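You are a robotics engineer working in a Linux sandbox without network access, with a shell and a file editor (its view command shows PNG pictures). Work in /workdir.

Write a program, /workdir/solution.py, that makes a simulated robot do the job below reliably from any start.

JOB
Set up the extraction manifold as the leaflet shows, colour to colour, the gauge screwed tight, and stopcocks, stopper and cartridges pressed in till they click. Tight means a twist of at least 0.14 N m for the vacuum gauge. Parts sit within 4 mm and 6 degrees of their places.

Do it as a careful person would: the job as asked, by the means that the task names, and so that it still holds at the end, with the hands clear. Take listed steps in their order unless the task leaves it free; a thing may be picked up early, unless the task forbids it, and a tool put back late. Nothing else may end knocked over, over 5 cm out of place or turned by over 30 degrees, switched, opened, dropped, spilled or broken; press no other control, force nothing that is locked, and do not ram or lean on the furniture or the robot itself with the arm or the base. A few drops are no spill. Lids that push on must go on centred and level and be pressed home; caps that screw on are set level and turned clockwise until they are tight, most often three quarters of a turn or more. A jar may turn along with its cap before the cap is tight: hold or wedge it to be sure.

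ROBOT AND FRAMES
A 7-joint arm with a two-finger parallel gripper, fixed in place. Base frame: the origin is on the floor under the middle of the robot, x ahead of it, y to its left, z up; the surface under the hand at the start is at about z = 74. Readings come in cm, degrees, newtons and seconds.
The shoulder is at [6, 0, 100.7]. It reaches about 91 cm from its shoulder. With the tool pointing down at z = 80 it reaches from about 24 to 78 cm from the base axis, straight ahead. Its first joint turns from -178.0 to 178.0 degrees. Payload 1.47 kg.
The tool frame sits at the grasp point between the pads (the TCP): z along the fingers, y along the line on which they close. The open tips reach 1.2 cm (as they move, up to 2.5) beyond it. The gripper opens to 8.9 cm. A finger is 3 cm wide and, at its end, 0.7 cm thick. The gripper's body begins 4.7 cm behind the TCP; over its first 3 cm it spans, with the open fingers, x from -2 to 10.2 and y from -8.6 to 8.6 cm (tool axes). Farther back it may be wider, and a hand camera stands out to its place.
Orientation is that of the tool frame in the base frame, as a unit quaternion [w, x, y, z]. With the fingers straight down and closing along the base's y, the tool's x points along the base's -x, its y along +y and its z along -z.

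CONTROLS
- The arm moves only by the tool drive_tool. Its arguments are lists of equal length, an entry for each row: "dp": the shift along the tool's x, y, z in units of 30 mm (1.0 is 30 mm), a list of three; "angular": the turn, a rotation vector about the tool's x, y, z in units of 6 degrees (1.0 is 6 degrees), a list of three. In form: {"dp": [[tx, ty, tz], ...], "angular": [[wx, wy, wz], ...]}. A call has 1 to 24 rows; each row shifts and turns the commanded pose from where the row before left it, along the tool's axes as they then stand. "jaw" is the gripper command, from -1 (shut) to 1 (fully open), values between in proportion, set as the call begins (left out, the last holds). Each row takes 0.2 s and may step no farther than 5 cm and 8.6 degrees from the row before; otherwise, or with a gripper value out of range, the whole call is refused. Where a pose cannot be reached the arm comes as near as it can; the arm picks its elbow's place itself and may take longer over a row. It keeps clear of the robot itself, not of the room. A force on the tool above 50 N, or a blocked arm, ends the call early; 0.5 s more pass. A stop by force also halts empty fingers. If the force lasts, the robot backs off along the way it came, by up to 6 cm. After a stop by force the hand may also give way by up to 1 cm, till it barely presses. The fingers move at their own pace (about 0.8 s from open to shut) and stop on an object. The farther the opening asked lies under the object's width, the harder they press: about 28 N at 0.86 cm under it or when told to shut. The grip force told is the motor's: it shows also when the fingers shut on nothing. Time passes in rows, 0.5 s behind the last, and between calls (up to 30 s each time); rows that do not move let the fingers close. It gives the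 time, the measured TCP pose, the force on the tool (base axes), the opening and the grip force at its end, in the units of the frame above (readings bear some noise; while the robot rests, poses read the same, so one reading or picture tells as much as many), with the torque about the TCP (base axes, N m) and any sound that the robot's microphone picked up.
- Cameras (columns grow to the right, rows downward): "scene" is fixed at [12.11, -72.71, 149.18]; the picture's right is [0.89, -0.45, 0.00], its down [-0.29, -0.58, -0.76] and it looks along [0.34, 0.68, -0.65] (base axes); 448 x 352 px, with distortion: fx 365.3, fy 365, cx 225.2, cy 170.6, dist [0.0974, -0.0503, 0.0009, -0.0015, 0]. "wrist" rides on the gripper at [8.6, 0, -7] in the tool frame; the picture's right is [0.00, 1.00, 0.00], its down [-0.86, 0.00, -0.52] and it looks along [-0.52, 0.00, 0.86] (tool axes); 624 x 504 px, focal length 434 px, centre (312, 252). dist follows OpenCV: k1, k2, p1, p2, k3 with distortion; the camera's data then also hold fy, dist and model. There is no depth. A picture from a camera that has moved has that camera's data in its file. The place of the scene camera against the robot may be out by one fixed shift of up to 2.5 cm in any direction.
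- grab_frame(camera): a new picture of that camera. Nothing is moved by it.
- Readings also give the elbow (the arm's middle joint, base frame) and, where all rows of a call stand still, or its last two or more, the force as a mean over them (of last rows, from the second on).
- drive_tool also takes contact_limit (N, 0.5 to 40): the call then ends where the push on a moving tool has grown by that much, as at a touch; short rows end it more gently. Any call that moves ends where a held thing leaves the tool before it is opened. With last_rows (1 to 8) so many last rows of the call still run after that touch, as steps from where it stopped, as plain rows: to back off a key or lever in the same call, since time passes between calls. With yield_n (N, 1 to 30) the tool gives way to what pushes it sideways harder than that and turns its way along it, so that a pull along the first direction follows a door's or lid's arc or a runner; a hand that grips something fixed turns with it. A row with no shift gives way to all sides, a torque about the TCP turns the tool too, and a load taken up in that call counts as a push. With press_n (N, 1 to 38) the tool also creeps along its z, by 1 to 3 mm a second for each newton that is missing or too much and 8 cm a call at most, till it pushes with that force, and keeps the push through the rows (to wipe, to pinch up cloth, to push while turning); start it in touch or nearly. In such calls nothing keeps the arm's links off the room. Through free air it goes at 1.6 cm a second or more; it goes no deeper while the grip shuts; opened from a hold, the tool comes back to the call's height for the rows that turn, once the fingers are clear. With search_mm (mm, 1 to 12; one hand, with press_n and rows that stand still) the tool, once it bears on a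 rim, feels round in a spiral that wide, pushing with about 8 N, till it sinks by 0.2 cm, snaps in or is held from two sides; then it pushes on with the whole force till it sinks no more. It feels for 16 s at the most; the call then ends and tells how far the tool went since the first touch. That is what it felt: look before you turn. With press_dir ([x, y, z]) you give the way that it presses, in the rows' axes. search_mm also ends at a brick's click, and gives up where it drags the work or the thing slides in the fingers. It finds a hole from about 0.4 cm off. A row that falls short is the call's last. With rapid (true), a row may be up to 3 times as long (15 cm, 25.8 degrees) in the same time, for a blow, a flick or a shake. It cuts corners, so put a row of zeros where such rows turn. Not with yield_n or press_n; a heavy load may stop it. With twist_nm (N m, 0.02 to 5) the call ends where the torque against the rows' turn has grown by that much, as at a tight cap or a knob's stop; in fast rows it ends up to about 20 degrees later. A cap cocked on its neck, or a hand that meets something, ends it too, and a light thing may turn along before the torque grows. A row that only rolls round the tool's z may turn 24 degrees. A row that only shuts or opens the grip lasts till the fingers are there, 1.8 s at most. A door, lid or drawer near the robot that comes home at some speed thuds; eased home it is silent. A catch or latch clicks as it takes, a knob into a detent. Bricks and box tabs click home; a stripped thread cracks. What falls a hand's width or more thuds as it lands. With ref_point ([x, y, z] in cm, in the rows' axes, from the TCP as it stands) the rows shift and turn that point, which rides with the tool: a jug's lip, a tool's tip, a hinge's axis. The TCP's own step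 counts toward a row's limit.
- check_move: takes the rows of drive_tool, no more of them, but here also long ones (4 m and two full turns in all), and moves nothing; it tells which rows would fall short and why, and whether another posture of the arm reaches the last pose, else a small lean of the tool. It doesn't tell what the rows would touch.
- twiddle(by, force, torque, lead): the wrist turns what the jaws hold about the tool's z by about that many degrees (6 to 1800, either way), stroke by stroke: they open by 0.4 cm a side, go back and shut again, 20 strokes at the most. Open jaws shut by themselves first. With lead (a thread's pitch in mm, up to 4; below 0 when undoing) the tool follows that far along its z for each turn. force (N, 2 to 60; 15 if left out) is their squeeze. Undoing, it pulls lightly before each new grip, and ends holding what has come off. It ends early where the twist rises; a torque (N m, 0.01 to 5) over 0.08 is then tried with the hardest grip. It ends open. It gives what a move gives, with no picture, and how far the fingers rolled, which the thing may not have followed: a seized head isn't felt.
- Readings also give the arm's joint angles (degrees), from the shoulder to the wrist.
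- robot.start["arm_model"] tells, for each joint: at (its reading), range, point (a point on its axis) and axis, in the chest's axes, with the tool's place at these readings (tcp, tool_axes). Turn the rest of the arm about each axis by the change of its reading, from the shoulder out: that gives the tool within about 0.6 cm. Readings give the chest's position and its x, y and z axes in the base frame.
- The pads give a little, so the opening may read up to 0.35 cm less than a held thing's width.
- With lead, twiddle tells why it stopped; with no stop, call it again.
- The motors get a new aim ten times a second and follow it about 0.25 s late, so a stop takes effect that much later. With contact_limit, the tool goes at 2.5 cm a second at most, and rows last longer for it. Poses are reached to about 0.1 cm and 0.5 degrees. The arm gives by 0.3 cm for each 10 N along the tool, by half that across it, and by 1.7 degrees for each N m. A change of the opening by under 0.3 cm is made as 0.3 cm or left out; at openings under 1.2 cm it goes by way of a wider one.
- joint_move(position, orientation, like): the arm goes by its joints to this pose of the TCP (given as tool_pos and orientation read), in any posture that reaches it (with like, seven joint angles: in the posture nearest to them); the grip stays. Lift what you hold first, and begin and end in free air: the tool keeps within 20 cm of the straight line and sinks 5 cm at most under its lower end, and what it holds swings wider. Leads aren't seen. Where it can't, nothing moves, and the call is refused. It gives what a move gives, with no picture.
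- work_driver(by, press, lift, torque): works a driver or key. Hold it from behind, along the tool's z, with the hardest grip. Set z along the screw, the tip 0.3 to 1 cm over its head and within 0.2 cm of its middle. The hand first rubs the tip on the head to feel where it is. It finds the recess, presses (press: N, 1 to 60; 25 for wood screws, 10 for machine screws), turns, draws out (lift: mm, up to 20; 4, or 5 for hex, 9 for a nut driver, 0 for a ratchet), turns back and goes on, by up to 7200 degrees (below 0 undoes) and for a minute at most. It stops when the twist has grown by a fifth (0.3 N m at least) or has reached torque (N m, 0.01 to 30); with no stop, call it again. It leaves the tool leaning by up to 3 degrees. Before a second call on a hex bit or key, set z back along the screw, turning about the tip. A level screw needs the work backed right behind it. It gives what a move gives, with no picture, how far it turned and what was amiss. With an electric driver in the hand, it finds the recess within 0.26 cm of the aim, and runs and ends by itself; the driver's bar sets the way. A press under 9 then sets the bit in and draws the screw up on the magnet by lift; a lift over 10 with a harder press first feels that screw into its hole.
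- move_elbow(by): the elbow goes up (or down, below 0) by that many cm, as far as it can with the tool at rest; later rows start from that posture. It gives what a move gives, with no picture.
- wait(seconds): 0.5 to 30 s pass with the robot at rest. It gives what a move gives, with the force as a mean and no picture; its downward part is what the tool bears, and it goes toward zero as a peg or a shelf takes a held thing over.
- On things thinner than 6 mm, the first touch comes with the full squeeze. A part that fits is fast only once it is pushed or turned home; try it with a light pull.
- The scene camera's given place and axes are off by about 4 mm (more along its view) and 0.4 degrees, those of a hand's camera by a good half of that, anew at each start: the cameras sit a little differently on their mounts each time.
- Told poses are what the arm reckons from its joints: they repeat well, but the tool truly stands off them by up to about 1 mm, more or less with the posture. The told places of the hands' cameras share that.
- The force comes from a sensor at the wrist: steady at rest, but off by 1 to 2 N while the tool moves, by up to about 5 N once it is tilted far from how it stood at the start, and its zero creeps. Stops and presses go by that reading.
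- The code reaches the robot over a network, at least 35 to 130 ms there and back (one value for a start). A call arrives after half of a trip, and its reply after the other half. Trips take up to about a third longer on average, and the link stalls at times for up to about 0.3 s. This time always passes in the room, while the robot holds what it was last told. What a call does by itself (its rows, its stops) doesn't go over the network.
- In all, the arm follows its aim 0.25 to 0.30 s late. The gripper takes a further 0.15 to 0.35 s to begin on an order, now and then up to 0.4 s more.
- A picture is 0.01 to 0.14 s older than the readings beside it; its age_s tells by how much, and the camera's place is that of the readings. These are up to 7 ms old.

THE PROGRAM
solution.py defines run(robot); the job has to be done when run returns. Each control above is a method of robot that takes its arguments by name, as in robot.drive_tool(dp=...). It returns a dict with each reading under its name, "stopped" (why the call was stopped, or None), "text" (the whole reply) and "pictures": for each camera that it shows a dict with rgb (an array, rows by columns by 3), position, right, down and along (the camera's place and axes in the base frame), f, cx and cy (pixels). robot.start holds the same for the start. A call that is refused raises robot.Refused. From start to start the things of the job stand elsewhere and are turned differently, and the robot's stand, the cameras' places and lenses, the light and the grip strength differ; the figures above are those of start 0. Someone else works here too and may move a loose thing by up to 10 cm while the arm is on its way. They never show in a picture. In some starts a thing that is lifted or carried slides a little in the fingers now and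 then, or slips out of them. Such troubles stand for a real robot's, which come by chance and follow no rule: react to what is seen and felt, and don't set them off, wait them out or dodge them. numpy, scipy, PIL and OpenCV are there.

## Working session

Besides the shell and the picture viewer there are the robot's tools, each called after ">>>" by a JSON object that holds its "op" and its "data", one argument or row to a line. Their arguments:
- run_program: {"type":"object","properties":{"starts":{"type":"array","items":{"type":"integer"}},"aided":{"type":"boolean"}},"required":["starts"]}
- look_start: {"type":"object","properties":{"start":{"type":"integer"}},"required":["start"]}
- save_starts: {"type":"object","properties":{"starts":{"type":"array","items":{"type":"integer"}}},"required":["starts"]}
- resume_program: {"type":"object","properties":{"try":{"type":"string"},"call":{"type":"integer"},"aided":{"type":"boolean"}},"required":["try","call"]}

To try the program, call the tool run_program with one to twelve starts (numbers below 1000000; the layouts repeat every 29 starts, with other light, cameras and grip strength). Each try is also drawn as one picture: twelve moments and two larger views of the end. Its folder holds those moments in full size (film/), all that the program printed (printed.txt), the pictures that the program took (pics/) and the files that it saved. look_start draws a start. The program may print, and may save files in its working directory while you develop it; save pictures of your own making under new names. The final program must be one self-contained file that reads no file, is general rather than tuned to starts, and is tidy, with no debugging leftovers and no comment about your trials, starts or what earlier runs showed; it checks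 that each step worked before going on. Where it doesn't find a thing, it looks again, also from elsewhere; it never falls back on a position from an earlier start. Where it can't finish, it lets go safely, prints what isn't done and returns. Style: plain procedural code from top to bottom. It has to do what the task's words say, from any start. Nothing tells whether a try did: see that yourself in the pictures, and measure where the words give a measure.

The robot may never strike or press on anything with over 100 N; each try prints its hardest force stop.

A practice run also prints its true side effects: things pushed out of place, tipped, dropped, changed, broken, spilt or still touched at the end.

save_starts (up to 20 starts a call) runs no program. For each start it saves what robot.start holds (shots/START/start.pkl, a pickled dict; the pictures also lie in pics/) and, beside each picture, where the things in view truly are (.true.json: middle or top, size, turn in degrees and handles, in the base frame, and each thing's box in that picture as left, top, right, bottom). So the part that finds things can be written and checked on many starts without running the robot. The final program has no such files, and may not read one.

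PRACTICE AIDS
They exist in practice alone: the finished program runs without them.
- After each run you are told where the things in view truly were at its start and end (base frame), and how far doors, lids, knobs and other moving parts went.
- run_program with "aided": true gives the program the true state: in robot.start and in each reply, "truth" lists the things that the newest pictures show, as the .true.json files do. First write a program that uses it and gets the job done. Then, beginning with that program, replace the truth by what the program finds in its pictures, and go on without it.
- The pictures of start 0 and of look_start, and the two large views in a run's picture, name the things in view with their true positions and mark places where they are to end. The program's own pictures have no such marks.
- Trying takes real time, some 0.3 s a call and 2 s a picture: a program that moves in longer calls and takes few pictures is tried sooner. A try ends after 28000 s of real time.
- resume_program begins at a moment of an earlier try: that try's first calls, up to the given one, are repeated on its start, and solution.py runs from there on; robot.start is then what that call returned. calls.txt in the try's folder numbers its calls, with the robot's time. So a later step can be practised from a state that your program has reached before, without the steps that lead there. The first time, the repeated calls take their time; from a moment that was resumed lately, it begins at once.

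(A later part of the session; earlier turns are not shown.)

```bash
cd /workdir; cat src/a_base.py src/b_things.py
```

```text
"""Set up the extraction manifold: gauge, rack, tubes, lid, stopper, stopcocks, cartridges.

Lengths are in cm, angles in degrees, poses are 4x4 matrices in the base frame.
"""
import itertools
import pickle, time  #DBG

import cv2
import numpy as np
from scipy.ndimage import gaussian_filter1d, map_coordinates

TABLE = 74.0
MAST = np.array([-12.0, 16.0])    # the post on the robot's own stand
X, Y, Z = np.eye(3)

STATE = {}    # the robot, its last reading, what it holds, the camera's corrections
ARM = {}      # the arm's model, its ease (at 0 it may fold up tightly) and the berth that the fingers keep
THINGS = {}   # name -> pose, as last seen
ON = {}       # name -> the thing that it stands in or on, unless that is the table
DONE = set()  # names of the parts that are in their final places


# ---------------------------------------------------------------- geometry

def unit(v):
    return v / np.maximum(np.linalg.norm(v, axis=-1, keepdims=True), 1e-9)


def way(angle):
    """Level unit vector that points along this heading."""
    return np.array([np.cos(np.radians(angle)), np.sin(np.radians(angle)), 0.0])


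def heading(v):
    return np.degrees(np.arctan2(v[1], v[0]))


def wrap(angle):
    return (angle + 180.0) % 360.0 - 180.0


def frame(rotation=np.eye(3), origin=(0, 0, 0)):
    pose = np.eye(4)
    pose[:3, :3], pose[:3, 3] = rotation, origin
    return pose


def turn(axis, angle):
    return frame(cv2.Rodrigues(np.radians(angle) * np.asarray(axis, float))[0])


def shift(v):
    return frame(origin=v)


def inverse(pose):
    return frame(pose[:3, :3].T, -pose[:3, :3].T @ pose[:3, 3])


def apply(pose, points):
    return np.asarray(points, float) @ pose[:3, :3].T + pose[:3, 3]


def turn_between(a, b):
    """Rotation vector from pose a to pose b, in a's axes and in degrees."""
    return np.degrees(cv2.Rodrigues(a[:3, :3].T @ b[:3, :3])[0].ravel())


def apart(a, b):
    return np.linalg.norm(a[:3, 3] - b[:3, 3])


def level(origin, angle):
    """Upright pose whose x axis points along this heading."""
    return shift(origin) @ turn(Z, angle)


def turned(pose, pivot, angle):
    """The pose turned about the vertical through a point of its own."""
    point = apply(pose, pivot)
    return level(point, angle) @ shift(-point) @ pose


def hand(angle, pitch=0.0, roll=0.0):
    """Tool orientation: camera side along this heading; pitch leans the fingers that way."""
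    return turn(Z, angle) @ turn(X, 180 + roll) @ turn(Y, pitch)


def bearing(point):
    """Heading and distance of a point from the arm's first axis."""
    v = point[:2] - ARM["points"][0, :2]
    return heading(v), np.hypot(*v)


# ---------------------------------------------------------------- kinematics

def load_arm(start):
    model = start["arm_model"]
    chest = frame(np.array(start["chest axes"]).T, start["chest position"])
    axes = unit(np.array(model["axis"]) @ chest[:3, :3].T)
    cross = np.array([np.cross(np.eye(3), axis) for axis in axes])
    ARM.update(zero=np.radians(model["at"]), limits=np.radians(model["range"]),
               points=apply(chest, model["point"]), axes=axes, cross=cross, cross2=cross @ cross,
               tool=chest @ frame(np.array(model["tool_axes"]).T, model["tcp"]), ease=1, berth=0.15)


def forward(joints):
    """Tool pose, and a point on and the direction of each joint's axis."""
    change = (joints - ARM["zero"])[:, None, None]
    turns = np.eye(3) + np.sin(change) * ARM["cross"] + (1 - np.cos(change)) * ARM["cross2"]
    rotation, offset = np.eye(3), np.zeros(3)
    points, axes = np.empty((7, 3)), np.empty((7, 3))
    for i in range(7):
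        points[i] = rotation @ ARM["points"][i] + offset
        axes[i] = rotation @ ARM["axes"][i]
        rotation = rotation @ turns[i]
        offset = points[i] - rotation @ ARM["points"][i]
    return frame(rotation, offset) @ ARM["tool"], points, axes


def mast_room(joints):
    """The room that elbow and forearm leave round the mast."""
    points = forward(joints)[1]
    return np.min(np.linalg.norm(np.linspace(points[3], points[5], 6)[:, :2] - MAST, axis=1) - (15, 12, 12, 12, 12, 12))


def solve(pose, joints):
    """Joint angles near these that reach the pose with the elbow up, or None."""
    margin = np.radians([8, 8, 8, 5, 4 + 8 * ARM["ease"], 8, 3 + 15 * ARM["ease"]])
    low, high = ARM["limits"][:, 0] + margin, ARM["limits"][:, 1] - margin
    low[3], high[0] = np.radians([6 + 18 * ARM["ease"], 100])
    for i in range(36):
        tool, points, axes = forward(joints)
        error = np.r_[(pose[:3, 3] - tool[:3, 3]) / 30,
                      cv2.Rodrigues(pose[:3, :3] @ tool[:3, :3].T)[0].ravel()]
        jacobian = np.vstack([np.cross(axes, tool[:3, 3] - points).T / 30, axes.T])
        back = jacobian.T @ np.linalg.inv(jacobian @ jacobian.T + 1e-4 * np.eye(6))
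        pull = np.zeros(7)
        pull[2] = -0.7 * joints[2] * (i < 24)
        step = back @ (error - jacobian @ pull) + pull
        if np.abs(step).max() < 4e-3:
            break
        joints = np.clip(joints + step * min(1.0, 0.5 / np.abs(step).max()), low, high)
    return joints if np.linalg.norm(error) < 5e-3 and abs(joints[2]) < 0.5 and mast_room(joints) > 0 else None


def posture(pose):
    """The plain elbow-up posture for a pose, or None where it is out of reach."""
    wrist = apply(pose, [0, 0, -25])
    nearest = 15 + 6 * ARM["ease"]
    if not 1.2 * nearest < np.linalg.norm(wrist - ARM["points"][1]) < 74 or bearing(wrist)[1] < nearest:
        return None
    angle = bearing(wrist)[0]
    roll = wrap(angle - heading(pose[:3, 0] + pose[:3, 2] * pose[2, 0]))
    found = [solve(pose, np.radians([angle, 10, 0, 85, 0, 70, np.clip(roll, -150, 150)]))]
    if pose[:3, 2] @ way(angle) > 0.2:
        found.append(solve(pose, np.radians([angle, 30, 0, 120, 0, -50, np.clip(roll, -90, 90)])))
        if abs(roll) > 90 and ARM["ease"] <= 0:
            found += [solve(pose, np.radians([angle, 0, 0, 150, twist, 30, 0])) for twist in (-150, 150)]
    found = [joints for joints in found if joints is not None]
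    return min(found, key=lambda joints: abs(joints[4]) + 0.6 * abs(joints[6]), default=None)


def tool_pose():
    w, *v = unit(np.array(STATE["reading"]["orientation"], float))
    cross = np.cross(np.eye(3), v)
    return frame(np.eye(3) + 2 * w * cross + 2 * cross @ cross, STATE["reading"]["tool_pos"])


def joint_angles():
    return np.radians(STATE["reading"]["joint angles"])


def quaternion(pose):
    vector = cv2.Rodrigues(pose[:3, :3].copy())[0].ravel()
    half = np.linalg.norm(vector) / 2
    return [float(np.cos(half))] + (unit(vector) * np.sin(half)).tolist()



# ---------------------------------------------------------------- the things
# Things that stand have their origin on the table, x toward the gauge's end and y to the back.
# Small parts have it in the middle of their top, with z up and x toward a stopcock's handle.

HUES = {"red": 4, "yellow": 42, "green": 135, "blue": 226, "purple": 274}
PLACES = {"red": -8.5, "yellow": -5.5, "green": -2.5, "blue": 2.5, "purple": 5.5, "black": 8.5}
GAUGE_PORT = np.array([17.23, 0.0, 7.85])
HOLES = {"tube stand": (3.4 * np.arange(-2, 3), 4.0, 0.9),          # places along x, height, radius
         "cartridge stand": (3.6 * np.arange(-2, 3), 3.5, 0.875),
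         "stopcock stand": (3.2 * np.arange(-2.5, 3), 1.6, 0.28),
         "gauge stand": (np.zeros(1), 1.9, 0.55)}
PARTS = {"stopcock": (0.6, 3.0, 3.8), "stopper": (0.6, 1.9, 2.7),    # radius, body's length, whole length
         "cartridge": (0.78, 6.4, 7.4), "tube": (0.8, 9.0, 10.0), "gauge": (2.05, 2.65, 4.8)}
CLICKING = ("stopper", "stopcock", "cartridge")
LYING = {"stopcock": (0.6, 0), "stopper": (0.6, 0), "cartridge": (1.05, 2.7),    # the top's height, the axis' dip
         "tube": (0.8, 0), "gauge": (2.05, 0)}
SEATS = {  # (part, base): how high the part's origin sits over the base's, and how deep the part goes in
    ("brass", "tank"): (0, 0), ("gauge", "brass"): (11.6, 1.05), ("gauge", "gauge stand"): (5.6, 1.1),
    ("rack", "tank"): (0.8, 12.0), ("lid", "tank"): (10.0, 2.8),
    ("tube", "rack"): (10.5, 5.7), ("tube", "tube stand"): (10.5, 3.5),
    ("stopper", "lid"): (6.9, 0.8), ("stopper", "stopcock stand"): (3.48, 0.8),
    ("cartridge", "stopcock"): (6.6, 0.8), ("cartridge", "cartridge stand"): (7.9, 3.0),
    ("stopcock", "lid"): (8.0, 0.8), ("stopcock", "stopcock stand"): (4.58, 0.8)}
BOXES = {  # x from, x to, y from, y to, z from, z to
    "tank": [(-11.7, 11.7, -4.75, 4.75, 0, 0.8),
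             (-11.7, 11.7, -4.75, -4.15, 0, 12.8), (-11.7, 11.7, 4.15, 4.75, 0, 12.8),
             (-11.7, -11.1, -4.75, 4.75, 0, 12.8), (11.1, 11.7, -4.75, 4.75, 0, 12.8)],
    "brass": [(16.25, 18.2, -0.98, 0.98, 4.4, 7.85), (11.7, 17, -0.7, 0.7, 5.1, 6.5), (16.8, 17.7, 0, 4.1, 5.2, 6.2)],
    "table's end": [(0, 50, -30, 99, 0, 24)],
    "rack": [(-10.8, 10.8, -3.8, 3.8, 0, 6.2), (-0.6, 0.6, -2, 2, 6.2, 11.3)],
    "lid": [(-12.25, 12.25, -5.25, 5.25, 0, 4), (-9.2, 9.2, -0.65, 0.65, 4, 5),
            (-0.6, 0.6, -2.2, 2.2, 4, 6.6)],
    "leaflet": [(-21, 21, 2.4 * i, 19.3, 0, 6.7 * (i + 1)) for i in range(4)],
    "tube stand": [(-9.3, 9.3, -2.5, 2.5, 0, 4)],
    "cartridge stand": [(-9.9, 9.9, -2.7, 2.7, 0, 3.5)],
    "stopcock stand": [(-10.9, 10.9, -2.9, 2.9, 0, 1.6)],
    "gauge stand": [(-2.85, 2.85, -2.85, 2.85, 0, 1.9)],
    "stopcock": [(-0.6, 0.6, -0.6, 0.6, -3.8, 0), (-0.8, 1.2, -0.35, 0.35, -2.5, -0.9)],
    "stopper": [(-0.6, 0.6, -0.6, 0.6, -2.7, 0)],
    "cartridge": [(-0.8, 0.8, -0.8, 0.8, -7.4, 0), (-1.05, 1.05, -1.05, 1.05, -0.25, 0)],
    "tube": [(-0.8, 0.8, -0.8, 0.8, -10, 0)],
    "gauge": [(-2.05, 2.05, -2.05, 2.05, -2.65, 0), (-0.7, 0.7, -0.7, 0.7, -4.8, -2.65)]}
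MOVED = 13.0    # how far from its last place a loose thing is looked for
LIGHT = np.ones(3) / 3
ACROSS = np.array([[0, 0, -1.0], [1, 0, 0], [0, -1, 0]])    # a lying part's axes, its tip along x


def kind_of(name):
    first, _, rest = name.partition(" ")
    return rest if first in HUES else name


def colour_of(name):
    first = name.split()[0]
    return first if first in HUES else "black"


def tint(colour):
    """Weights on red, green and blue that answer to this colour and not to grey."""
    if colour == "black":
        return -LIGHT
    rgb = cv2.cvtColor(np.float32([[[HUES[colour], 1, 1]]]), cv2.COLOR_HSV2RGB)[0, 0]
    return unit(rgb - rgb.mean())


def spots(xs, ys, zs):
    return np.array(list(itertools.product(np.atleast_1d(xs), np.atleast_1d(ys), np.atleast_1d(zs))), float)


def corners(box):
    return spots(box[:2], box[2:4], box[4:])


def circle(x, z, radius, count=8):
    return np.array([way(angle) * radius + (x, 0, z) for angle in np.arange(count) * 360 / count])


def lying(pose):
    return abs(pose[2, 2]) < 0.7


def site(pose):
    """The level frame at a thing's origin; where it lies, x points to its tip."""
    return level(pose[:3, 3], heading(-pose[:3, 2] if lying(pose) else pose[:3, 0]))


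def floors(point=None):
    """The heights of the table and of the flat tops on which a part may lie; or of those under this point."""
    tops = [(THINGS[name], BOXES[name][0]) for name in ("lid", "rack", *HOLES) if name in THINGS]
    return [TABLE] + [pose[2, 3] + box[5] for pose, box in tops
                      if point is None or (np.abs(apply(inverse(pose), point)[:2]) < box[1:4:2]).all()]


def laid(kind):
    """A lying part's pose over its floor, the tip along x."""
    return shift(Z * LYING[kind][0]) @ turn(Y, LYING[kind][1]) @ frame(ACROSS)


def home_of(name):
    """The thing on which a part belongs in the end."""
    return {"gauge": "brass", "rack": "tank", "lid": "tank", "tube": "rack", "stopper": "lid", "stopcock": "lid",
            "cartridge": f"{colour_of(name)} stopcock"}[kind_of(name)]


def sockets_for(name):
    """The things in which a part can sit."""
    return [base for base, pose in THINGS.items() if (kind_of(name), kind_of(base)) in SEATS and not lying(pose)]


def at_rest(name, pose):
    """The nearest pose in which a thing can truly rest: level, and at the height of what bears it."""
    kind, own = kind_of(name), np.eye(4)
    heights = [TABLE + (PARTS[kind][2] if kind in PARTS else 0)]
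    heights += [THINGS[base][2, 3] + SEATS[kind, kind_of(base)][0] for base in sockets_for(name)]
    if kind in PARTS and lying(pose):
        own, heights = laid(kind) @ turn(Z, heading((inverse(site(pose) @ laid(kind)) @ pose)[:3, 0])), floors()
    floor = min(heights, key=lambda height: abs(height + own[2, 3] - pose[2, 3]))
    return shift(Z * (floor - pose[2, 3])) @ site(pose) @ own


def seats(name, base):
    """The poses in which a part can sit in this base, in the base's frame."""
    kind = kind_of(name)
    if base in HOLES:
        taken = [(inverse(THINGS[base]) @ THINGS[rider])[0, 3] for rider in riders_of(base) if rider != name]
        places = [x for x in HOLES[base][0] if all(abs(x - other) > 1 for other in taken)]
    elif base in ("rack", "lid"):
        places = [PLACES[colour_of(name)]]
    else:
        places = [GAUGE_PORT[0] * (base == "brass")]
    spins = [0] if base == "tank" else [-90] if (kind, base) == ("stopcock", "lid") else range(0, 360, 15)
    return [level((x, 0, SEATS[kind, kind_of(base)][0]), spin) for x in places for spin in spins]


def is_home(name):
    """Whether a part, as last seen, sits in its place."""
    base = home_of(name)
    return ON.get(name) == base and apart(THINGS[base] @ seats(name, base)[0], THINGS[name]) < 0.4


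def mark_fallen(name, into_seat):
    """Note where a lost thing is to be looked for first: in a seat right under it, or on the floor there."""
    kind, pose = kind_of(name), THINGS[name]
    ON.pop(name, None)
    DONE.discard(name)
    for base in sockets_for(name) * into_seat:
        for seat in seats(name, base):
            if np.linalg.norm((THINGS[base] @ seat - pose)[:2, 3]) < 1.2:
                ON[name], THINGS[name] = base, level((THINGS[base] @ seat)[:3, 3], heading(pose[:3, 0]))
                return
    place = level((*pose[:2, 3], max(floors(pose[:3, 3])) if kind in PARTS else TABLE), heading(site(pose)[:3, 0]))
    THINGS[name] = place @ laid(kind) if kind in PARTS else place


def middle(name):
    return apply(THINGS[name], corners(BOXES[kind_of(name)][0]).mean(0))


def riders_of(name):
    return [one for rider, base in ON.items() if base == name for one in [rider] + riders_of(rider)]


def bases_of(name):
    return [ON[name]] + bases_of(ON[name]) if name in ON else []


def root_of(name):
    return ([name] + bases_of(name))[-1]


def move_to(name, pose):
    """Note a thing's new pose; what stands on it goes along."""
    for rider in [rider for rider, base in ON.items() if base == name]:
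        move_to(rider, pose @ inverse(THINGS[name]) @ THINGS[rider])
    THINGS[name] = pose


def beside(xs, inner, outer, z):
    """Pairs of points on both sides of a strip along x: those on it, and those off it."""
    return spots(xs, [-inner, inner], z), spots(xs, [-outer, outer], z)


def templates(name):
    """The ways a thing may look on the table, as (seed, tests, own pose in the template's frame).

    A seed is (layer, smallest and largest area of a blob in it, where that blob may be, leeway).
    A test is (colour, points on it), (colour, points on it, False) for points off it,
    or ("light", lighter points, darker points, ratio).
    """
    kind, colour = kind_of(name), colour_of(name)
    if kind == "stopcock":
        return [((colour, 1.5, 6.5, (0, 0, 0.6), 0.4),
                 [(colour, np.r_[spots([-1.25, -0.9], [-0.3, 0, 0.3], 0.7), spots([0, 1.25], [-0.35, 0.35], 0.7)]),
                  (colour, np.r_[spots([-2.1, 2.1], [-0.4, 0.4], 0.6), spots([-1, 0, 1], [-1.1, 1.1], 0.6)], False),
                  ("light", spots([2.0, 2.0, 2.0], 0, 0.6), spots(2.0, [-0.7, 0.7, 0.9], 0.6), 1.25),
                  ("light", spots([1.9, 2.1], 0, 0.6), spots([-2.0, -2.3], 0, 0.6), 1.2),
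                  ("plain", np.r_[spots([-2.3, 2.9], [-0.5, 0.5], 0.6), spots([-1.4, 1.9], [-1.1, 1.1], 0.6)])],
                 shift(-1.5 * X) @ laid(kind))]
    if kind == "cartridge":
        return [((colour, 1.5, 6.5, (0, 0, 1.0), 0.4),
                 [(colour, spots([-0.65, 0, 0.65], [-0.4, 0, 0.4], 1.2)),
                  (colour, np.r_[spots([-1.7, 1.7, 3.5], 0, 1.2), spots(0, [-1.4, 1.4], 0.9)], False),
                  ("light", *beside([3.0, 3.8], 0.35, 1.4, 0.9), 1.35),
                  ("light", *beside([-1.7], 0.3, 1.7, 1.1), 1.15),
                  ("light", spots(3.7, [-0.3, 0.3], 0.9), spots(-3.3, [-0.3, 0.3], 0.9), 1.35)],
                 shift(-2.0 * X) @ laid(kind))]
    if kind == "tube":
        return [((colour, 2.0, 7.0, (0, 0, 0.8), 0.4),
                 [(colour, spots([-0.8, 0, 0.8], [-0.4, 0, 0.4], 1.1)),
                  (colour, np.r_[spots([-1.8, 1.8], [-0.4, 0.4], 1.0), spots([-0.7, 0.7], [-1.3, 1.3], 0.8)], False)],
                 shift(-2.05 * X) @ laid(kind))]
    if kind == "stopper":
        return [(("dark", 1.4, 5.0, (0.1, 0, 0.6), 0.4),
                 [("light", *beside([-0.6, 0, 0.6], 0.3, 1.2, 0.6)[::-1], 1.8),
                  ("light", spots([-1.6, 1.5, 1.5], 0, 0.6) + spots(0, [0, -0.7, 0.7], 0),
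                   spots([-0.6, 0.6, 0.6], 0, 0.6), 1.8),
                  ("light", spots(1.45, [-0.65, 0.65], 0.6), spots(1.45, [0, 0], 0.6), 1.4),
                  ("plain", circle(0.2, 0.6, 2.0, 16))],
                 shift(-0.95 * X) @ laid(kind))]
    if kind == "gauge":
        return [(("white", 6.0, 14.0, (0, 0, 4.8), 0.4),
                 [("light", circle(0, 4.8, 1.25, 16), circle(0, 4.8, 2.02, 16), 1.7),
                  ("light", circle(0, 4.8, 1.25, 16), circle(0, 4.8, 2.8, 16), 1.25)],
                 shift((0, 0, 4.8))),
                (("yellow", 1.2, 5.0, (3.5, 0, 2.05), 0.6),
                 [("yellow", np.r_[spots(3.2, [-0.55, 0, 0.55], 2.3), spots([4.0, 4.5], 0, 2.1)]),
                  ("yellow", np.r_[spots([1.2, 5.7], 0, 2.05), spots(4.6, [-1.1, 1.1], 2.05)], False),
                  ("light", *beside([1.0, 1.6, 2.2], 1.6, 3.2, 2.05)[::-1], 1.3),
                  ("light", spots(0.3, [-0.6, 0, 0.6], 4.0), spots(1.4, [-0.6, 0, 0.6], 4.0), 1.3)],
                 laid(kind))]
    if kind == "tank":
        return [(("yellow", 4.0, 25.0, (16.0, 0.5, 6.0), 1.2),
                 [("yellow", spots([13, 14, 15, 16], 0, 5.8)),
                  ("yellow", spots(17.23, [1.6, 2.4, 3.2], 5.7)),
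                  ("yellow", np.r_[spots([14, 15], [-1.1, 1.1], 5.8), spots([16.2, 18.3], 3.2, 5.7)], False),
                  ("yellow", circle(17.23, 7.85, 0.72)),
                  ("light", circle(17.23, 7.85, 0.72), circle(17.23, 7.85, 0.2), 1.3)],
                 np.eye(4))]
    if kind in ("rack", "lid"):
        _, length, _, width, _, z = BOXES[kind][0]
        last, plate = circle(8.5, z, 1.15), circle(8.5, z, 1.7)
        return [(("red", 1.5, 7.0, (-8.5, 0, z), 0.5),
                 [(ring, circle(PLACES[ring], z, 1.12, 12)) for ring in ("purple", "yellow", "red")]
                 + [("light", *beside(np.linspace(-9, 9, 5), width - 1.2, width + 2.5, z), 1.2),
                    ("light", plate, last, 2.0) if kind == "lid" else ("light", last, plate * 1.0, 0.6)],
                 np.eye(4))]
    places, z, radius = HOLES[kind]
    _, length, _, width, _, _ = BOXES[kind][0]
    holes = spots(places, [0, 0], z)
    sunk = ("light", spots(places, [-radius - 0.6, radius + 0.6], z), holes, 1.5)
    top = spots(np.linspace(0.6 - length, length - 0.6, 7), [0.6 - width, width - 0.6], z)
    around = spots(np.linspace(-length, length, 7), [-width - 0.7, width + 0.7], z)
    ends = spots([-length - 0.8, length + 0.8], [-1.5, 0, 1.5], z)
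    block = ("blue", 50.0, 260.0, (0, 0, z - 0.7), 2.0), [("blue", top), ("blue", np.r_[around, ends], False)]
    if kind == "cartridge stand":
        return [(("dark", 1.0, 4.0, (0, 0, z), 0.3),
                 [sunk, ("light", spots([-7.2, 7.2], 1.6, z), spots([-7.2, 7.2], 0, z), 1.5), ("blue", top)],
                 np.eye(4)),
                (block[0], block[1] + [sunk], np.eye(4))]
    if kind == "stopcock stand":
        return [(("dark", 0.08, 0.7, (1.6, 0, z), 0.15),
                 [sunk, ("light", spots([-8, 8], 0.9, z), spots([-8, 8], 0, z), 1.5),
                  ("light", spots(places + 1.0, 0, z), spots(places, 0, z), 1.5), ("blue", top, False)],
                 np.eye(4))]
    if kind == "gauge stand":
        inside = np.r_[spots([-2.2, 2.2], [-2, 0, 2], z), spots([-2, 0, 2], [-2.2, 2.2], z)]
        outside = np.r_[spots([-4.3, 4.3], [-2, 0, 2], z), spots([-2, 0, 2], [-4.3, 4.3], z)]
        return [(("dark", 0.5, 1.6, (0, 0, z), 0.2),
                 [("light", circle(0, z, 1.0), circle(0, z, 0.3), 1.6), ("light", outside, inside, 1.15),
                  ("blue", inside, False)], np.eye(4))]
    return [(*block, np.eye(4))]


def edges(name):
    """A thing's visible edges, as (form, place, sizes, weights that read higher on the inner side)."""
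    kind, paint, here = kind_of(name), tint(colour_of(name)), np.eye(4)
    if kind == "stopcock":
        return [("rod", here, (-3.02, 0, 0.61), paint), ("pin", here, (-3.8, -3.1, 0.2), LIGHT),
                ("ring", here, (0.3,), -paint),
                ("rod", shift((0, 0, -1.95)) @ turn(Y, -90), (0.55, 0.78, 0.34), LIGHT - paint / 2),
                ("rod", shift((1.08, 0, 0)), (-2.52, -0.91, 0.15), LIGHT - paint / 2)]
    if kind == "stopper":
        return [("rod", here, (-1.89, 0, 0.6), paint), ("pin", here, (-2.7, -2.0, 0.19), paint)]
    if kind == "cartridge" and name == STATE["held"]:
        paint = paint - 0.4 * LIGHT * (colour_of(name) != "yellow")
        return [("arc", here, (0, -1.05, 1), LIGHT), ("arc", here, (0, 1.05, -1), LIGHT),
                ("arc", here, (-1.01, 0.79, 1), paint), ("arc", here, (-2.98, 0.79, -1), paint),
                ("arc", here, (-4.58, 0.785, 1), LIGHT), ("sides", here, (-6.1, -5.1, 0.785), LIGHT),
                ("pin", here, (-7.4, -6.7, 0.2), LIGHT)]
    if kind == "cartridge":
        return [("sleeve", here, (-2.98, -1.01, 0.79), paint), ("sides", here, (-6.1, -3.3, 0.785), LIGHT),
                ("pin", here, (-7.4, -6.7, 0.2), LIGHT)]
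    if kind == "tube":
        return [("sleeve", here, (-3.18, -0.92, 0.82), paint - 0.7 * LIGHT * (colour_of(name) != "yellow"))]
    if kind == "gauge":
        return [("ring", here, (1.89,), LIGHT), ("sleeve", here, (-2.6, -0.66, 2.12), -LIGHT),
                ("rod", here, (-4.8, -3.8, 0.45), tint("yellow")), ("sides", here, (-3.6, -2.8, 0.82), tint("yellow"))]
    if kind == "brass":
        return [("ring", shift(GAUGE_PORT), (0.5,), -LIGHT),
                ("sides", shift(GAUGE_PORT), (-3.1, -0.1, 0.98), tint("yellow")),
                ("sides", shift((0, 0, 5.8)) @ turn(Y, 90), (12.8, 15.8, 0.57), tint("yellow")),
                ("sides", shift((GAUGE_PORT[0], 0, 5.7)) @ turn(X, -90), (1.3, 3.8, 0.38), tint("yellow"))]
    if kind == "tank":
        return edges("brass") + [("plate", shift((0, 0, 12.77)), (11.69, 4.72), -LIGHT)]
    _, length, _, width, _, z = BOXES[kind][0]
    if kind == "rack":
        return [("ring", shift((PLACES[ring], 0, z)), (radius,), sign * tint(ring))
                for ring in HUES for radius, sign in ((1.39, 1), (0.875, -1))]
    if kind == "lid":
        return ([("ring", shift((x, 0, z)), (1.32,), tint(ring)) for ring, x in PLACES.items()]
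                + [("ring", shift((x, 0, 5.0)), (0.21,), -LIGHT) for x in PLACES.values()])
    if kind == "tube stand":
        return [("plate", shift((0, 0, z)), (length, width), tint("blue"))]
    places, _, radius = HOLES[kind]
    return [("ring", shift((x, 0, z - 0.07)), (radius,), -LIGHT) for x in places]
```

```bash
cd /workdir; cat src/c_vision.py
```

```text
# ---------------------------------------------------------------- pictures

def told_camera(picture):
    return frame(np.array([picture["right"], picture["down"], picture["along"]]).T, picture["position"])


def fingertip(gap):
    """How far the fingers reach beyond the grasp point at this opening."""
    return np.interp(gap, [2.4, 4.0, 6.0, 7.5, 8.9], [2.5, 2.42, 2.15, 1.8, 1.2])


def make_view(picture):
    """A wrist picture with its white balanced, where it was taken, and what the hand hides in it."""
    rgb = picture["rgb"].astype(np.float32)
    lens = np.array([[picture["f"], 0, picture["cx"] - 0.5], [0, picture["f"], picture["cy"] - 0.5], [0, 0, 1]])
    if picture.get("dist") is not None:
        rgb = cv2.undistort(rgb, lens, np.array(picture["dist"], float))
    sample = rgb[::6, ::6].reshape(-1, 3)
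    plain = sample[(np.ptp(sample, axis=1) < 0.3 * sample.max(1)) & (sample.min(1) > 40) & (sample.max(1) < 245)]
    if len(plain) > 100:
        rgb /= np.median(plain / plain.mean(1, keepdims=True), axis=0).astype(np.float32)
    tool, rotation = tool_pose(), told_camera(picture)[:3, :3]
    lever = rotation @ STATE["mount"][:3, :3].T @ STATE["mount"][:3, 3]
    view = dict(rgb=rgb, lens=lens, tool=tool, told=frame(rotation, tool[:3, 3] + lever))
    gap = STATE["reading"]["finger_gap"]
    inner, tip = gap / 2 - 0.2, fingertip(gap)
    hulls = [apply(tool, corners((-1.8, 1.8, side * inner, side * (inner + thick), tip - 5.5, end)))
             for side in (-1, 1) for thick, end in ((1.2, tip + 0.3), (1.9, tip - 0.6), (4.0, tip - 3.0))]
    if STATE["held"]:
        hulls += [apply(tool @ STATE["grip"], corners(box)) for box in BOXES[kind_of(STATE["held"])]]
    view["fingers"] = stack([(tool, (-1.6, 1.6, side * (gap / 2 + 0.1), side * (gap / 2 + 1.3), tip - 6, tip))
                             for side in (-1, 1)])
    view["hidden"] = np.uint8(np.any([shadow(view, points) for points in hulls], axis=0))
    return view


def camera_of(view):
    return view["told"] @ STATE["correction"]


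def project(view, points):
    seen = apply(inverse(camera_of(view)), points) @ view["lens"].T
    return (seen[..., :2] / np.maximum(seen[..., 2:], 0.5)).astype(np.float32)


def shadow(view, points):
    """The pixels that the hull of these points covers."""
    hull = cv2.convexHull(np.int32(8 * project(view, points)))
    return cv2.fillConvexPoly(np.zeros(view["rgb"].shape[:2], np.uint8), hull, 1, shift=3) > 0


def at_height(view, pixel, z):
    """The point at this height that a pixel shows, or None."""
    camera = camera_of(view)
    ray = unit(camera[:3, :3] @ np.linalg.solve(view["lens"], [*pixel, 1.0]))
    return camera[:3, 3] + ray * (z - camera[2, 3]) / ray[2] if ray[2] < -0.4 else None


def layers_of(view):
    """Maps of each colour, brightness, plain ground, dark and white spots; blank where the hand is."""
    if "layers" not in view:
        rgb = cv2.GaussianBlur(view["rgb"], (0, 0), 0.6)
        hue, saturation, _ = cv2.split(cv2.cvtColor(rgb, cv2.COLOR_RGB2HSV))
        vivid = np.clip((saturation - 0.22) / 0.12, 0, 1) * np.clip((np.ptp(rgb, axis=2) - 8) / 6, 0, 1)
        layers = {colour: vivid * np.clip((26 - np.abs(wrap(hue - angle))) / 8, 0, 1)
                  for colour, angle in HUES.items()}
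        light = np.log(rgb.mean(2) + 4)
        scale = view["lens"][0, 0] / max(camera_of(view)[2, 3] - TABLE - 2, 12)
        small, large = (np.ones((int(size * scale) | 1,) * 2, np.uint8) for size in (2.4, 5.0))
        coarse = cv2.medianBlur(np.uint8(45 * light[::4, ::4]), int(2 * scale) | 1)
        usual = cv2.resize(coarse, light.shape[::-1]).astype(np.float32) / 45
        layers.update(light=light, vivid=vivid, pale=np.clip((light - usual - 0.15) / 0.15, -1, 1 - 2 * vivid),
                      plain=np.clip((0.4 - np.abs(light - usual)) / 0.15, 0, 1) * (1 - vivid),
                      dark=cv2.morphologyEx(light, cv2.MORPH_BLACKHAT, small) / 0.9,
                      white=cv2.morphologyEx(light, cv2.MORPH_TOPHAT, large) / 0.8 * (1 - vivid))
        view["layers"] = {key: np.where(view["hidden"] * (key != "vivid"), np.nan, layer).astype(np.float32)
                          for key, layer in layers.items()}
    return view["layers"]


def read(view, layer, points):
    pixels = project(view, points)
    return cv2.remap(layers_of(view)[layer], pixels[..., 0], pixels[..., 1], cv2.INTER_LINEAR, borderValue=np.nan)


# ---------------------------------------------------------------- finding things

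def blobs(view, layer, smallest, largest, z):
    """The middles of a layer's blobs that, at this height, have an area in this range."""
    camera, found = camera_of(view), []
    for threshold in (0.5, 0.85):
        _, _, stats, centres = cv2.connectedComponentsWithStats(np.uint8(layers_of(view)[layer] > threshold))
        for area, centre in zip(stats[1:, 4], centres[1:]):
            point = at_height(view, centre, z) if area > 5 else None
            if point is not None and all(np.linalg.norm(point - other) > 0.3 for other in found):
                depth = (point - camera[:3, 3]) @ camera[:3, 2]
                if smallest < area * (depth / view["lens"][0, 0]) ** 2 < largest:
                    found.append(point)
    return found


def match(views, tests, anchor, floor, guesses):
    """How well the views show a template on this floor, 0 to 1, for each guess (x, y, heading) of its anchor."""
    least, total = np.ones(len(guesses)), np.zeros(len(guesses))
    for layer, points, *rest in tests:
        alive = least > 0.15
        if not alive.any():
            break
        spin, origin = np.exp(1j * np.radians(guesses[alive, 2:])), guesses[alive, :1] + 1j * guesses[alive, 1:2]

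        def values(points):
            flat = origin + spin * (points[:, 0] - anchor[0] + 1j * (points[:, 1] - anchor[1]))
            world = np.stack([flat.real, flat.imag, np.broadcast_to(floor + points[:, 2], flat.shape)], -1)
            return np.hstack([read(view, layer, world) for view in views])

        passed = values(points)
        if layer == "light":
            passed = np.clip(1 + (passed - values(rest[0]) - np.log(rest[1])) / abs(0.5 * np.log(rest[1])), 0, 1)
        elif rest:
            passed = 1 - passed
        share = np.nansum(passed, 1) / np.maximum(np.isfinite(passed).sum(1), 0.9 * len(points))
        least[alive] = np.minimum(least[alive], share)
        total[alive] += share
    return 0.75 * least + 0.25 * total / len(tests)


def best_match(views, tests, anchor, point, leeway, headings):
    """The template's best score and frame with its anchor near this point."""
    steps, floor = np.linspace(-1, 1, 5), point[2] - anchor[2]
    guesses = spots(point[0] + leeway * steps, point[1] + leeway * steps, headings)
    spread = np.array([leeway / 2, leeway / 2, headings[1] - headings[0]])
    for _ in range(3):
        scores = match(views, tests, anchor, floor, guesses)
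        best = guesses[scores.argmax()]
        if scores.max() < 0.25:
            break
        near = (scores > scores.max() - 0.02) & (np.abs(guesses - best) <= 2 * spread).all(1)
        best = guesses[near].mean(0)
        guesses, spread = best + spots(steps, steps, steps) * spread, spread / 2
    return scores.max(), level((best[0], best[1], floor), best[2]) @ shift((-anchor[0], -anchor[1], 0))


def find(views, name, near=None, floor=TABLE, least=0.55):
    """The likeliest poses of a thing in the views, best first. What is known as another thing is left out."""
    others, found = opaque(root_of(name), *riders_of(root_of(name))), []
    for (layer, smallest, largest, anchor, leeway), tests, own in templates(name):
        doubtful = lying(own) and floor > TABLE or kind_of(name) == "tube"    # its pale ends may not show
        tests = tests[:2] if doubtful else tests
        points = np.vstack([test[1] for test in tests])
        step = np.clip(25 / np.linalg.norm((points - anchor)[:, :2], axis=1).max(), 2, 10)
        for view in views:
            for point in blobs(view, layer, smallest, largest, floor + anchor[2]):
                if near is not None and np.linalg.norm((point - near)[:2]) > MOVED + np.hypot(*anchor[:2]):
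                    continue
                eye = camera_of(view)[:3, 3]
                if doubtful and floor != max(floors(point)):
                    continue
                if not in_sight(others, eye, [point + 1.3 * unit(point - eye) * (name == "gauge")]).all():
                    continue
                score, pose = best_match([view], tests, anchor, point, leeway, np.arange(0, 360, step))
                if score < least:
                    continue
                scores, point = [score], apply(pose, anchor)
                for other in views:
                    if (other is not view and np.isfinite(read(other, "light", apply(pose, points)[None])).all()
                            and in_sight(others, camera_of(other)[:3, 3], [point]).all()):
                        scores.append(best_match([other], tests, anchor, point, 0.3,
                                                 heading(pose[:3, 0]) + step * np.arange(-1, 2))[0])
                if np.mean(scores) > least:
                    found += [((sum(scores) + 0.5) / (len(scores) + 1) + 0.2 * score, turned(pose, anchor, spin) @ own)
                              for spin in (0, 180)[:1 + doubtful]]
    STATE["found"] = found  #DBG
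    poses = []
    for _, pose in sorted(found, key=lambda one: -one[0]):
        if all(apart(pose, better) > 1.5 for better in poses):
            poses.append(pose)
    return poses[:3]


def find_leaflet(views):
    """The leaflet stands behind the tank; its lower edge is a long white line on the table."""
    along = np.linspace(-20, 20, 15)
    tests = [("light", spots(along, 0.5, 0.9), spots(along, -1.2, 0), 1.3),
             ("light", spots([-20, -19, 19, 20], 0.6, 1.0), spots([-22.5, -23.5, 22.5, 23.5], 0, 0), 1.3)]
    tank = THINGS["tank"]
    tries = [best_match(views, tests, (0, 0, 0), apply(tank, (x, y, 0)), 2.0,
                        heading(tank[:3, 0]) + np.arange(-24, 25, 3))
             for x in range(-15, 16, 5) for y in range(10, 41, 5)]
    score, pose = max(tries, key=lambda one: one[0])
    return [pose] if score > 0.55 else []


# ---------------------------------------------------------------- measuring things

def outline(form, sizes, eye):
    """Points on a form's edges as seen from the eye, the way the edge runs there, and the way out."""
    spokes = circle(0, 0, 1, 24)
    around = np.cross(Z, spokes)
    if form == "ring":
        shown = slice(None, None, 1 if sizes[0] > 0.6 else 2) if unit(eye)[2] > 0.25 else slice(0)
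        return sizes[0] * spokes[shown], around[shown], spokes[shown]
    if form == "plate":
        length, width = sizes
        long = spots(np.arange(1 - length, length - 0.9, 0.5), [-width, width], 0)
        short = spots([-length, length], np.arange(1 - width, width - 0.9, 0.5), 0)
        outward = np.r_[np.sign(long * Y), np.sign(short * X)]
        return np.r_[long, short], np.cross(Z, outward), outward
    if form == "arc":    # the near part of a rim, or with a negative radius the far part
        z, radius, up = sizes
        shown = spokes @ way(heading(eye)) > 0.65
        return radius * spokes[shown] + Z * z, around[shown], np.tile(up * Z, (shown.sum(), 1))
    low, high, radius = sizes
    graze = radius / max(np.hypot(*eye[:2]), radius)
    facing = spokes @ way(heading(eye)) - graze
    sides = np.array([way(heading(eye) + side * np.degrees(np.arccos(graze))) for side in (-1, 1)])
    heights = np.linspace(low + 0.08 + 0.2 * (form == "pin"), high - 0.08, max(3, int((high - low) / 0.25)))
    pieces = [(radius * sides + Z * z, np.array([Z, Z]), sides) for z in heights]
    ends = {"sides": [], "pin": [(low, -1, 0.12)]}.get(form, [(low, -1, radius), (high, 1, radius)])
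    for z, up, rim in ends:
        shown = facing < -0.2 if form != "sleeve" and (eye[2] - z) * up > 0 else facing > 0.2
        shown &= (rim > 0.3) | (np.abs(facing) > 0.7) & (np.arange(24) % (1 if form == "pin" else 2) == 0)
        pieces.append((rim * spokes[shown] + Z * z, around[shown], up * Z + spokes[shown] * (form != "sleeve")))
    return [np.concatenate(column) for column in zip(*pieces)]


def behind_body(points, eye, low, radius):
    """Which points a part's own round body hides from the eye, all in the part's frame."""
    rays = points[:, None] + unit(eye - points)[:, None] * np.arange(0.1, 3, 0.15)[:, None]
    return ((np.hypot(rays[..., 0], rays[..., 1]) < radius - 0.04) & (rays[..., 2] > low) & (rays[..., 2] < 0)).any(1)


def trace(view, name, shape, pose, reach):
    """Look across each edge: its points in sight, their normals, how far off and how sharp it is, and which show."""
    eye, pieces = camera_of(view)[:3, 3], []
    for form, place, sizes, weights in shape:
        here = pose @ place
        points, runs, outward = outline(form, sizes, apply(inverse(here), eye))
        pieces.append([apply(here, points + 0.05 * step) for step in (0, runs, outward)]
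                      + [np.tile(weights, (len(points), 1)), np.full(len(points), 5.0 if form == "plate" else 1.0)])
    points, ahead, outside, weights, stretch = [np.concatenate(column) for column in zip(*pieces)]
    if kind_of(name) in PARTS:
        radius, body, _ = PARTS[kind_of(name)]
        free = ~behind_body(apply(inverse(pose), points), apply(inverse(pose), eye), -body, radius)
        points, ahead, outside, weights, stretch = [one[free] for one in (points, ahead, outside, weights, stretch)]
    if len(points) == 0:
        return points, np.zeros((0, 2)), np.zeros(0), np.zeros(0), np.zeros(0, bool)
    pixels = project(view, points)
    runs = unit(project(view, ahead) - pixels)
    normals = runs[:, ::-1] * [1, -1]
    normals *= np.sign(np.sum(normals * (project(view, outside) - pixels), 1, keepdims=True))
    steps = np.arange(-reach - 3, reach + 3.1, 0.5)
    across = pixels[:, None] + steps[:, None] * normals[:, None]
    profile = 0
    for along in np.linspace(-1, 1, 5):
        grid = (across + (along * stretch[:, None] * runs)[:, None]).astype(np.float32)
        profile += cv2.remap(view["rgb"], grid[..., 0], grid[..., 1], cv2.INTER_LINEAR,
                             borderMode=cv2.BORDER_REPLICATE) / 5
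    fall = -2 * gaussian_filter1d(np.einsum("nsc,nc->ns", profile, weights), 1.6, order=1)
    if name == STATE["held"] and kind_of(name) in PARTS:    # the fingers shade it
        fall *= np.clip(100 / profile.mean((1, 2)), 1, 4)[:, None]
    rows = np.arange(len(points))
    peak = 5 + (fall / (1 + (steps / (1.5 * reach)) ** 2))[:, 5:-5].argmax(1)
    before, top, after = fall[rows, peak - 1], fall[rows, peak], fall[rows, peak + 1]
    offset = steps[peak] + np.clip(0.25 * (before - after) / np.minimum(before - 2 * top + after, -1e-6), -1, 1)
    sharp = np.clip((top * np.sqrt(stretch) - 1.2) / 3, 0, 1) * (np.abs(steps[peak]) <= reach)
    grid = across[:, [len(steps) // 2 - 4, len(steps) // 2 + 4]].astype(np.float32)
    shown = ~cv2.remap(view["hidden"] * np.uint8(name != STATE["held"]), grid[..., 0], grid[..., 1],
                       cv2.INTER_NEAREST, borderValue=1).any(1)
    shown &= in_sight(view["fingers"] if name == STATE["held"] else opaque(name, *["brass"] * (name == "tank")),
                      eye, points)
    return points[shown], normals[shown], offset[shown], sharp[shown], shown


def fit(views, name, prior, axes, spread, reaches=(8, 5, 3, 2, 2), calibrate=False):
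    """Move a thing till its edges lie on those in the views; gives its pose and the share that then fits.

    spread tells how far off the prior may be: along the three axes, then in turns about them.
    To calibrate, the camera's correction is fitted as well.
    """
    spread = np.r_[spread[:3], np.radians(spread[3:]), [0.4] * 3, np.radians([0.4] * 3)]
    shape = edges(name)
    count, change, pose, share = 12 if calibrate else 6, np.zeros(12), prior, 0.0
    for reach in reaches:
        slopes, offsets, sharps, whole = [], [], [], 0
        for view in views:
            points, normals, offset, sharp, shown = trace(view, name, shape, pose, reach)
            camera = camera_of(view)
            seen = apply(inverse(camera), points)
            pull = np.c_[normals, -np.sum(normals * seen[:, :2], 1) / seen[:, 2]] * view["lens"][0, 0] / seen[:, 2:]
            world = pull @ camera[:3, :3].T
            slopes.append(np.c_[world @ axes, np.cross(points - pose[:3, 3], world) @ axes,
                                -pull, -np.cross(seen, pull)][:, :count])
            offsets.append(offset)
            sharps.append(sharp)
            whole += len(shown) * (kind_of(name) in PARTS and lying(pose) and name != STATE["held"])
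        slope, offset, sharp = np.vstack(slopes), np.concatenate(offsets), np.concatenate(sharps)
        if len(offset) < 10:
            return prior, 0.0
        stiffness, step = np.diag(spread[:count] ** -2.0), np.zeros(count)
        for tolerance in np.geomspace(reach, max(0.6, reach / 4), 6):
            weight = sharp / (1 + ((offset - slope @ step) / tolerance) ** 2) ** 2
            step = np.linalg.solve(slope.T * weight @ slope + stiffness,
                                   slope.T * weight @ offset - stiffness @ change[:count])
        share = np.sum(sharp * (np.abs(offset - slope @ step) < 1.0)) / max(len(offset), 0.8 * whole)
        change[:count] += step
        pose = frame(cv2.Rodrigues(axes @ change[3:6])[0] @ prior[:3, :3], prior[:3, 3] + axes @ change[:3])
        if calibrate:
            STATE["correction"] = frame(cv2.Rodrigues(change[9:])[0], change[6:9])
    return pose, share


def handle_score(view, name, pose):
    """How much white a stopcock's knob, hub and handle cover in the view, less what else they cover."""
    def rod(place, low, high, radius):
        return shadow(view, apply(pose @ place, np.r_[circle(0, low, radius, 16), circle(0, high, radius, 16)]))

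    layers, across = layers_of(view), shift(-1.95 * Z) @ turn(Y, 90)
    body, knob = rod(np.eye(4), -3.0, 0, 0.6), rod(across, -0.8, -0.5, 0.34)
    handle = rod(across, 0.5, 0.95, 0.34) | rod(shift(1.08 * X), -2.55, -0.9, 0.15)
    front, back = (handle, knob) if apply(inverse(pose), camera_of(view)[:3, 3])[0] > 0 else (knob, handle)
    return np.nansum(1 - 2 * layers["vivid"][front & body]) + np.nansum(layers["pale"][(front | back) & ~body])


def handle_side(views, name, pose):
    """A stopcock's pose, spun about its axis so that its handle is where the views show it."""
    return max((pose @ turn(Z, spin) for spin in range(0, 360, 10)),
               key=lambda guess: sum(handle_score(view, name, guess) for view in views))


def freedoms(tool, name, pose):
    """The axes along and about which a thing may be off this pose, by how much, and other poses it may have."""
    kind, held = kind_of(name), name == STATE["held"]
    if held and kind in PARTS:
        aside, along = unit(np.cross(tool[:3, 1], pose[:3, 2])), pose[:3, 2]
        axes, pivot = np.array([aside, np.cross(along, aside), along]).T, shift(apply(pose, -Z))
        slides = [shift(along * slid) @ pose for slid in (-0.3, 0.3, -0.6)]
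        leans = [pivot @ turn(axes[:, int(kind == "cartridge")], angle) @ inverse(pivot) @ pose
                 for angle in (-5, 5, -10, 10)]
        if abs(tool[:3, 2] @ along) > 0.95:
            return axes, (0.06, 0.05, 0.4, 1, 0.5, 15), slides
        if kind != "cartridge":
            return axes, (0.06, 0.05, 0.4, 4, 1.5, 1), slides + leans
        if apply(inverse(pose) @ tool, STATE["mount"][:3, 3])[2] < 0:    # only its flange's top shows how it leans
            return axes, (0.06, 0.05, 0.4, 4, 0.5, 1), slides
        return axes, (0.08, 0.05, 0.4, 4, 1.5, 1), slides + leans + [shift(aside * slid) @ pose for slid in (-0.4, 0.4)]
    if held:
        return tool[:3, :3], (0.5, 0.2, 0.5, 1, 0.6, 2), [shift(-Z * slid) @ pose for slid in (0.4, 0.8)]
    if kind in PARTS and lying(pose):
        return (site(pose)[:3, :3], (0.5, 0.5, 0.06, 15, 0.2, 10),
                [pose @ shift(Z * along) for along in (-0.4, 0.4)]
                + [turned(pose, (0, 0, -PARTS[kind][1] / 2), angle) for angle in (-14, 14, 180)])
    return (np.eye(3), (0.5, 0.5, 0.08, 0.3, 0.3, 15 if kind in PARTS else 3),
            [turned(pose, GAUGE_PORT, side * angle) for angle in range(2, 32, 2) for side in (-1, 1)
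             if kind == "tank" or kind == "lid" and name in DONE])


def refit(views, name, pose):
    """Fit a thing from this pose and from others round it; if that is poor, let it lean as well."""
    held = name == STATE["held"]
    pose = pose if held else at_rest(name, pose)
    axes, spread, others = freedoms(views[0]["tool"], name, pose)
    fitted, share = pose, 0.0
    for prior in [pose] + others:
        other, more = fit(views, name, prior, axes, spread)
        if more > share + 0.1 * (held and share > 0):
            fitted, share = other, more
        if share > (0.55 if name in DONE else 0.75):
            break
    if kind_of(name) == "stopcock" and not held and ON.get(name) != "lid":
        fitted, share = fit(views, name, at_rest(name, handle_side(views, name, fitted)), axes, spread, (4, 3, 2, 2))
    if 0.2 < share < 0.65 and kind_of(name) in PARTS and lying(pose) and not held:
        leaning, more = fit(views, name, fitted, axes, np.maximum(spread, (0, 0, 0.4, 0, 6, 0)))
        lowest = min(apply(leaning - fitted, [(0, 0, 0), (0, 0, -PARTS[kind_of(name)][1])])[:, 2])
        if more > share + 0.15 and lowest > -0.12:
            note(f"leaning {share:.2f}")  #DBG
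            fitted, share = leaning, more
    note(f"measure {name} {share:.2f} d{((fitted - pose)[:3, 3] @ axes).round(2)} r{(pose[:3, :3] @ turn_between(pose, fitted) @ axes).round(1)} at {fitted[:3, 3].round(2)}")  #DBG
    return fitted, share


def measure(views, name, guesses=(), least=0.45):
    """Make a thing's pose exact from its edges; tells whether enough of them were found."""
    fitted, share = max((refit(views, name, pose) for pose in guesses or [THINGS[name]]), key=lambda one: one[1])
    if name == STATE["held"] or name in ON and kind_of(name) in PARTS:    # it is hemmed in, and dim
        least -= 0.17
    if share > least:
        if name == "lid" and name in DONE:
            move_to("tank", level((*fitted[:2, 3], TABLE), heading(fitted[:3, 0])))
        move_to(name, fitted)
        if name == STATE["held"]:
            STATE["grip"] = inverse(views[0]["tool"]) @ fitted
    return share > least


# ---------------------------------------------------------------- clearance

def stack(boxes):
    """Boxes, each with its pose, as arrays of rotations, middles and half sizes."""
    boxes = [(pose, np.reshape(box, (3, 2))) for pose, box in boxes]
    return (np.reshape([pose[:3, :3] for pose, _ in boxes], (-1, 3, 3)),
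            np.reshape([apply(pose, box.mean(1)) for pose, box in boxes], (-1, 1, 3)),
            np.reshape([np.ptp(box, axis=1) / 2 for _, box in boxes], (-1, 1, 3)))


def distances(boxes, points):
    """Each point's distance from the nearest box, below zero inside it."""
    rotations, middles, halves = boxes
    beyond = np.abs((points - middles) @ rotations) - halves
    return (np.linalg.norm(np.maximum(beyond, 0), axis=2) + np.minimum(beyond.max(2), 0)).min(0, initial=99)


def in_sight(boxes, eye, points):
    """Which points no box hides from the eye."""
    rotations, middles, halves = boxes
    start, rays = (eye - middles) @ rotations, (np.asarray(points) - eye) @ rotations + 1e-9
    faces = np.array([(-halves - start) / rays, (halves - start) / rays])
    entry, leave = faces.min(0).max(2), faces.max(0).min(2)
    return ~((entry < leave) & (entry < 0.997) & (leave > 0)).any(0)


def hand_points(gap):
    """Points all over the hand in the tool frame, each with the room that it needs."""
    tip, half = fingertip(gap), gap / 2
    fingers = np.vstack([spots(np.linspace(-1.6, 1.6, 5), [half, half + 0.7], tip - np.array([0, 0.8, 1.8, 3])),
                         spots([-0.8, 0, 0.8], half + 1.3, tip - np.array([0.9, 1.8, 3]))])
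    knuckle = 5.0 + 0.36 * gap
    body = np.vstack([spots([-1.4, 1.4], [half + 0.4, half + 2.0], tip - 4.2),
                      spots([-1.4, 1.4], (half + 2.0 + knuckle) / 2, tip - 5.8),
                      spots([-1.6, 1.6], knuckle, [-5.2, -7.5]),
                      spots([-2.0, 0.6, 3.2], [1.2, 3.0, 4.8], [-5.2, -7.6, -10, -12.5, -15]),
                      spots(-5.1, 1.2, [-8.8, -11.6]), spots([5.5, 8.2, 10.5], 1.0, [-6.9, -9.5])])
    points = np.r_[fingers, body]
    room = np.r_[np.full(len(fingers), ARM["berth"]), np.full(len(body), 1.0)]
    return np.r_[points, points * (1, -1, 1)], np.r_[room, room]


def arm_points(joints):
    """Balls that cover the wrist and the forearm: their middles and radii."""
    tool, points, axes = forward(joints)
    forearm = unit(points[3] - points[5])
    balls = [(apply(tool, (0, 0, z)), 5.0) for z in (-17, -21, -25, -28)]
    balls += [(points[5] + forearm * back + axes[5] * side, 5.2) for back in (0, 6, 12) for side in (-4.5, 0, 4.5)]
    balls += [(points[5] + forearm * back, 7.5) for back in (18, 24, 30)]
    return [np.array(column) for column in zip(*balls)]


def load_points(name):
    """Points all over a thing's boxes, in its own frame."""
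    return np.vstack([spots(*[np.linspace(low, high, 2 + int((high - low) / 2.5))
                              for low, high in np.reshape(box, (3, 2))]) for box in BOXES[kind_of(name)]])


def surroundings(*leave_out):
    return stack([(pose, box) for name, pose in THINGS.items() if name not in (*leave_out, STATE["held"])
                  for box in BOXES[kind_of(name)]])


def opaque(*leave_out):
    return surroundings("tank", "table's end", *leave_out)


def room_for(boxes, points, needs=0.0, low=False):
    """The room left round these points. For work low down, the table counts only where they meet it."""
    over_table = np.min(points[:, 2] - TABLE + 0.2 - needs)
    return min(np.min(distances(boxes, points) - needs), over_table * (20 if low else 1))


def clearance(boxes, pose, gap, load=None, joints=None, low=False):
    """The room left round hand, arm and load with the tool at this pose; -9 if it cannot go there."""
    points, needs = hand_points(gap)
    room = room_for(boxes, apply(pose, points), needs, low)
    if load is not None:
        room = min(room, room_for(boxes, apply(pose, load)))
    if joints is None and room > -1:
        joints = posture(pose)
    return -9.0 if joints is None else min(room, room_for(boxes, *arm_points(joints)))
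```

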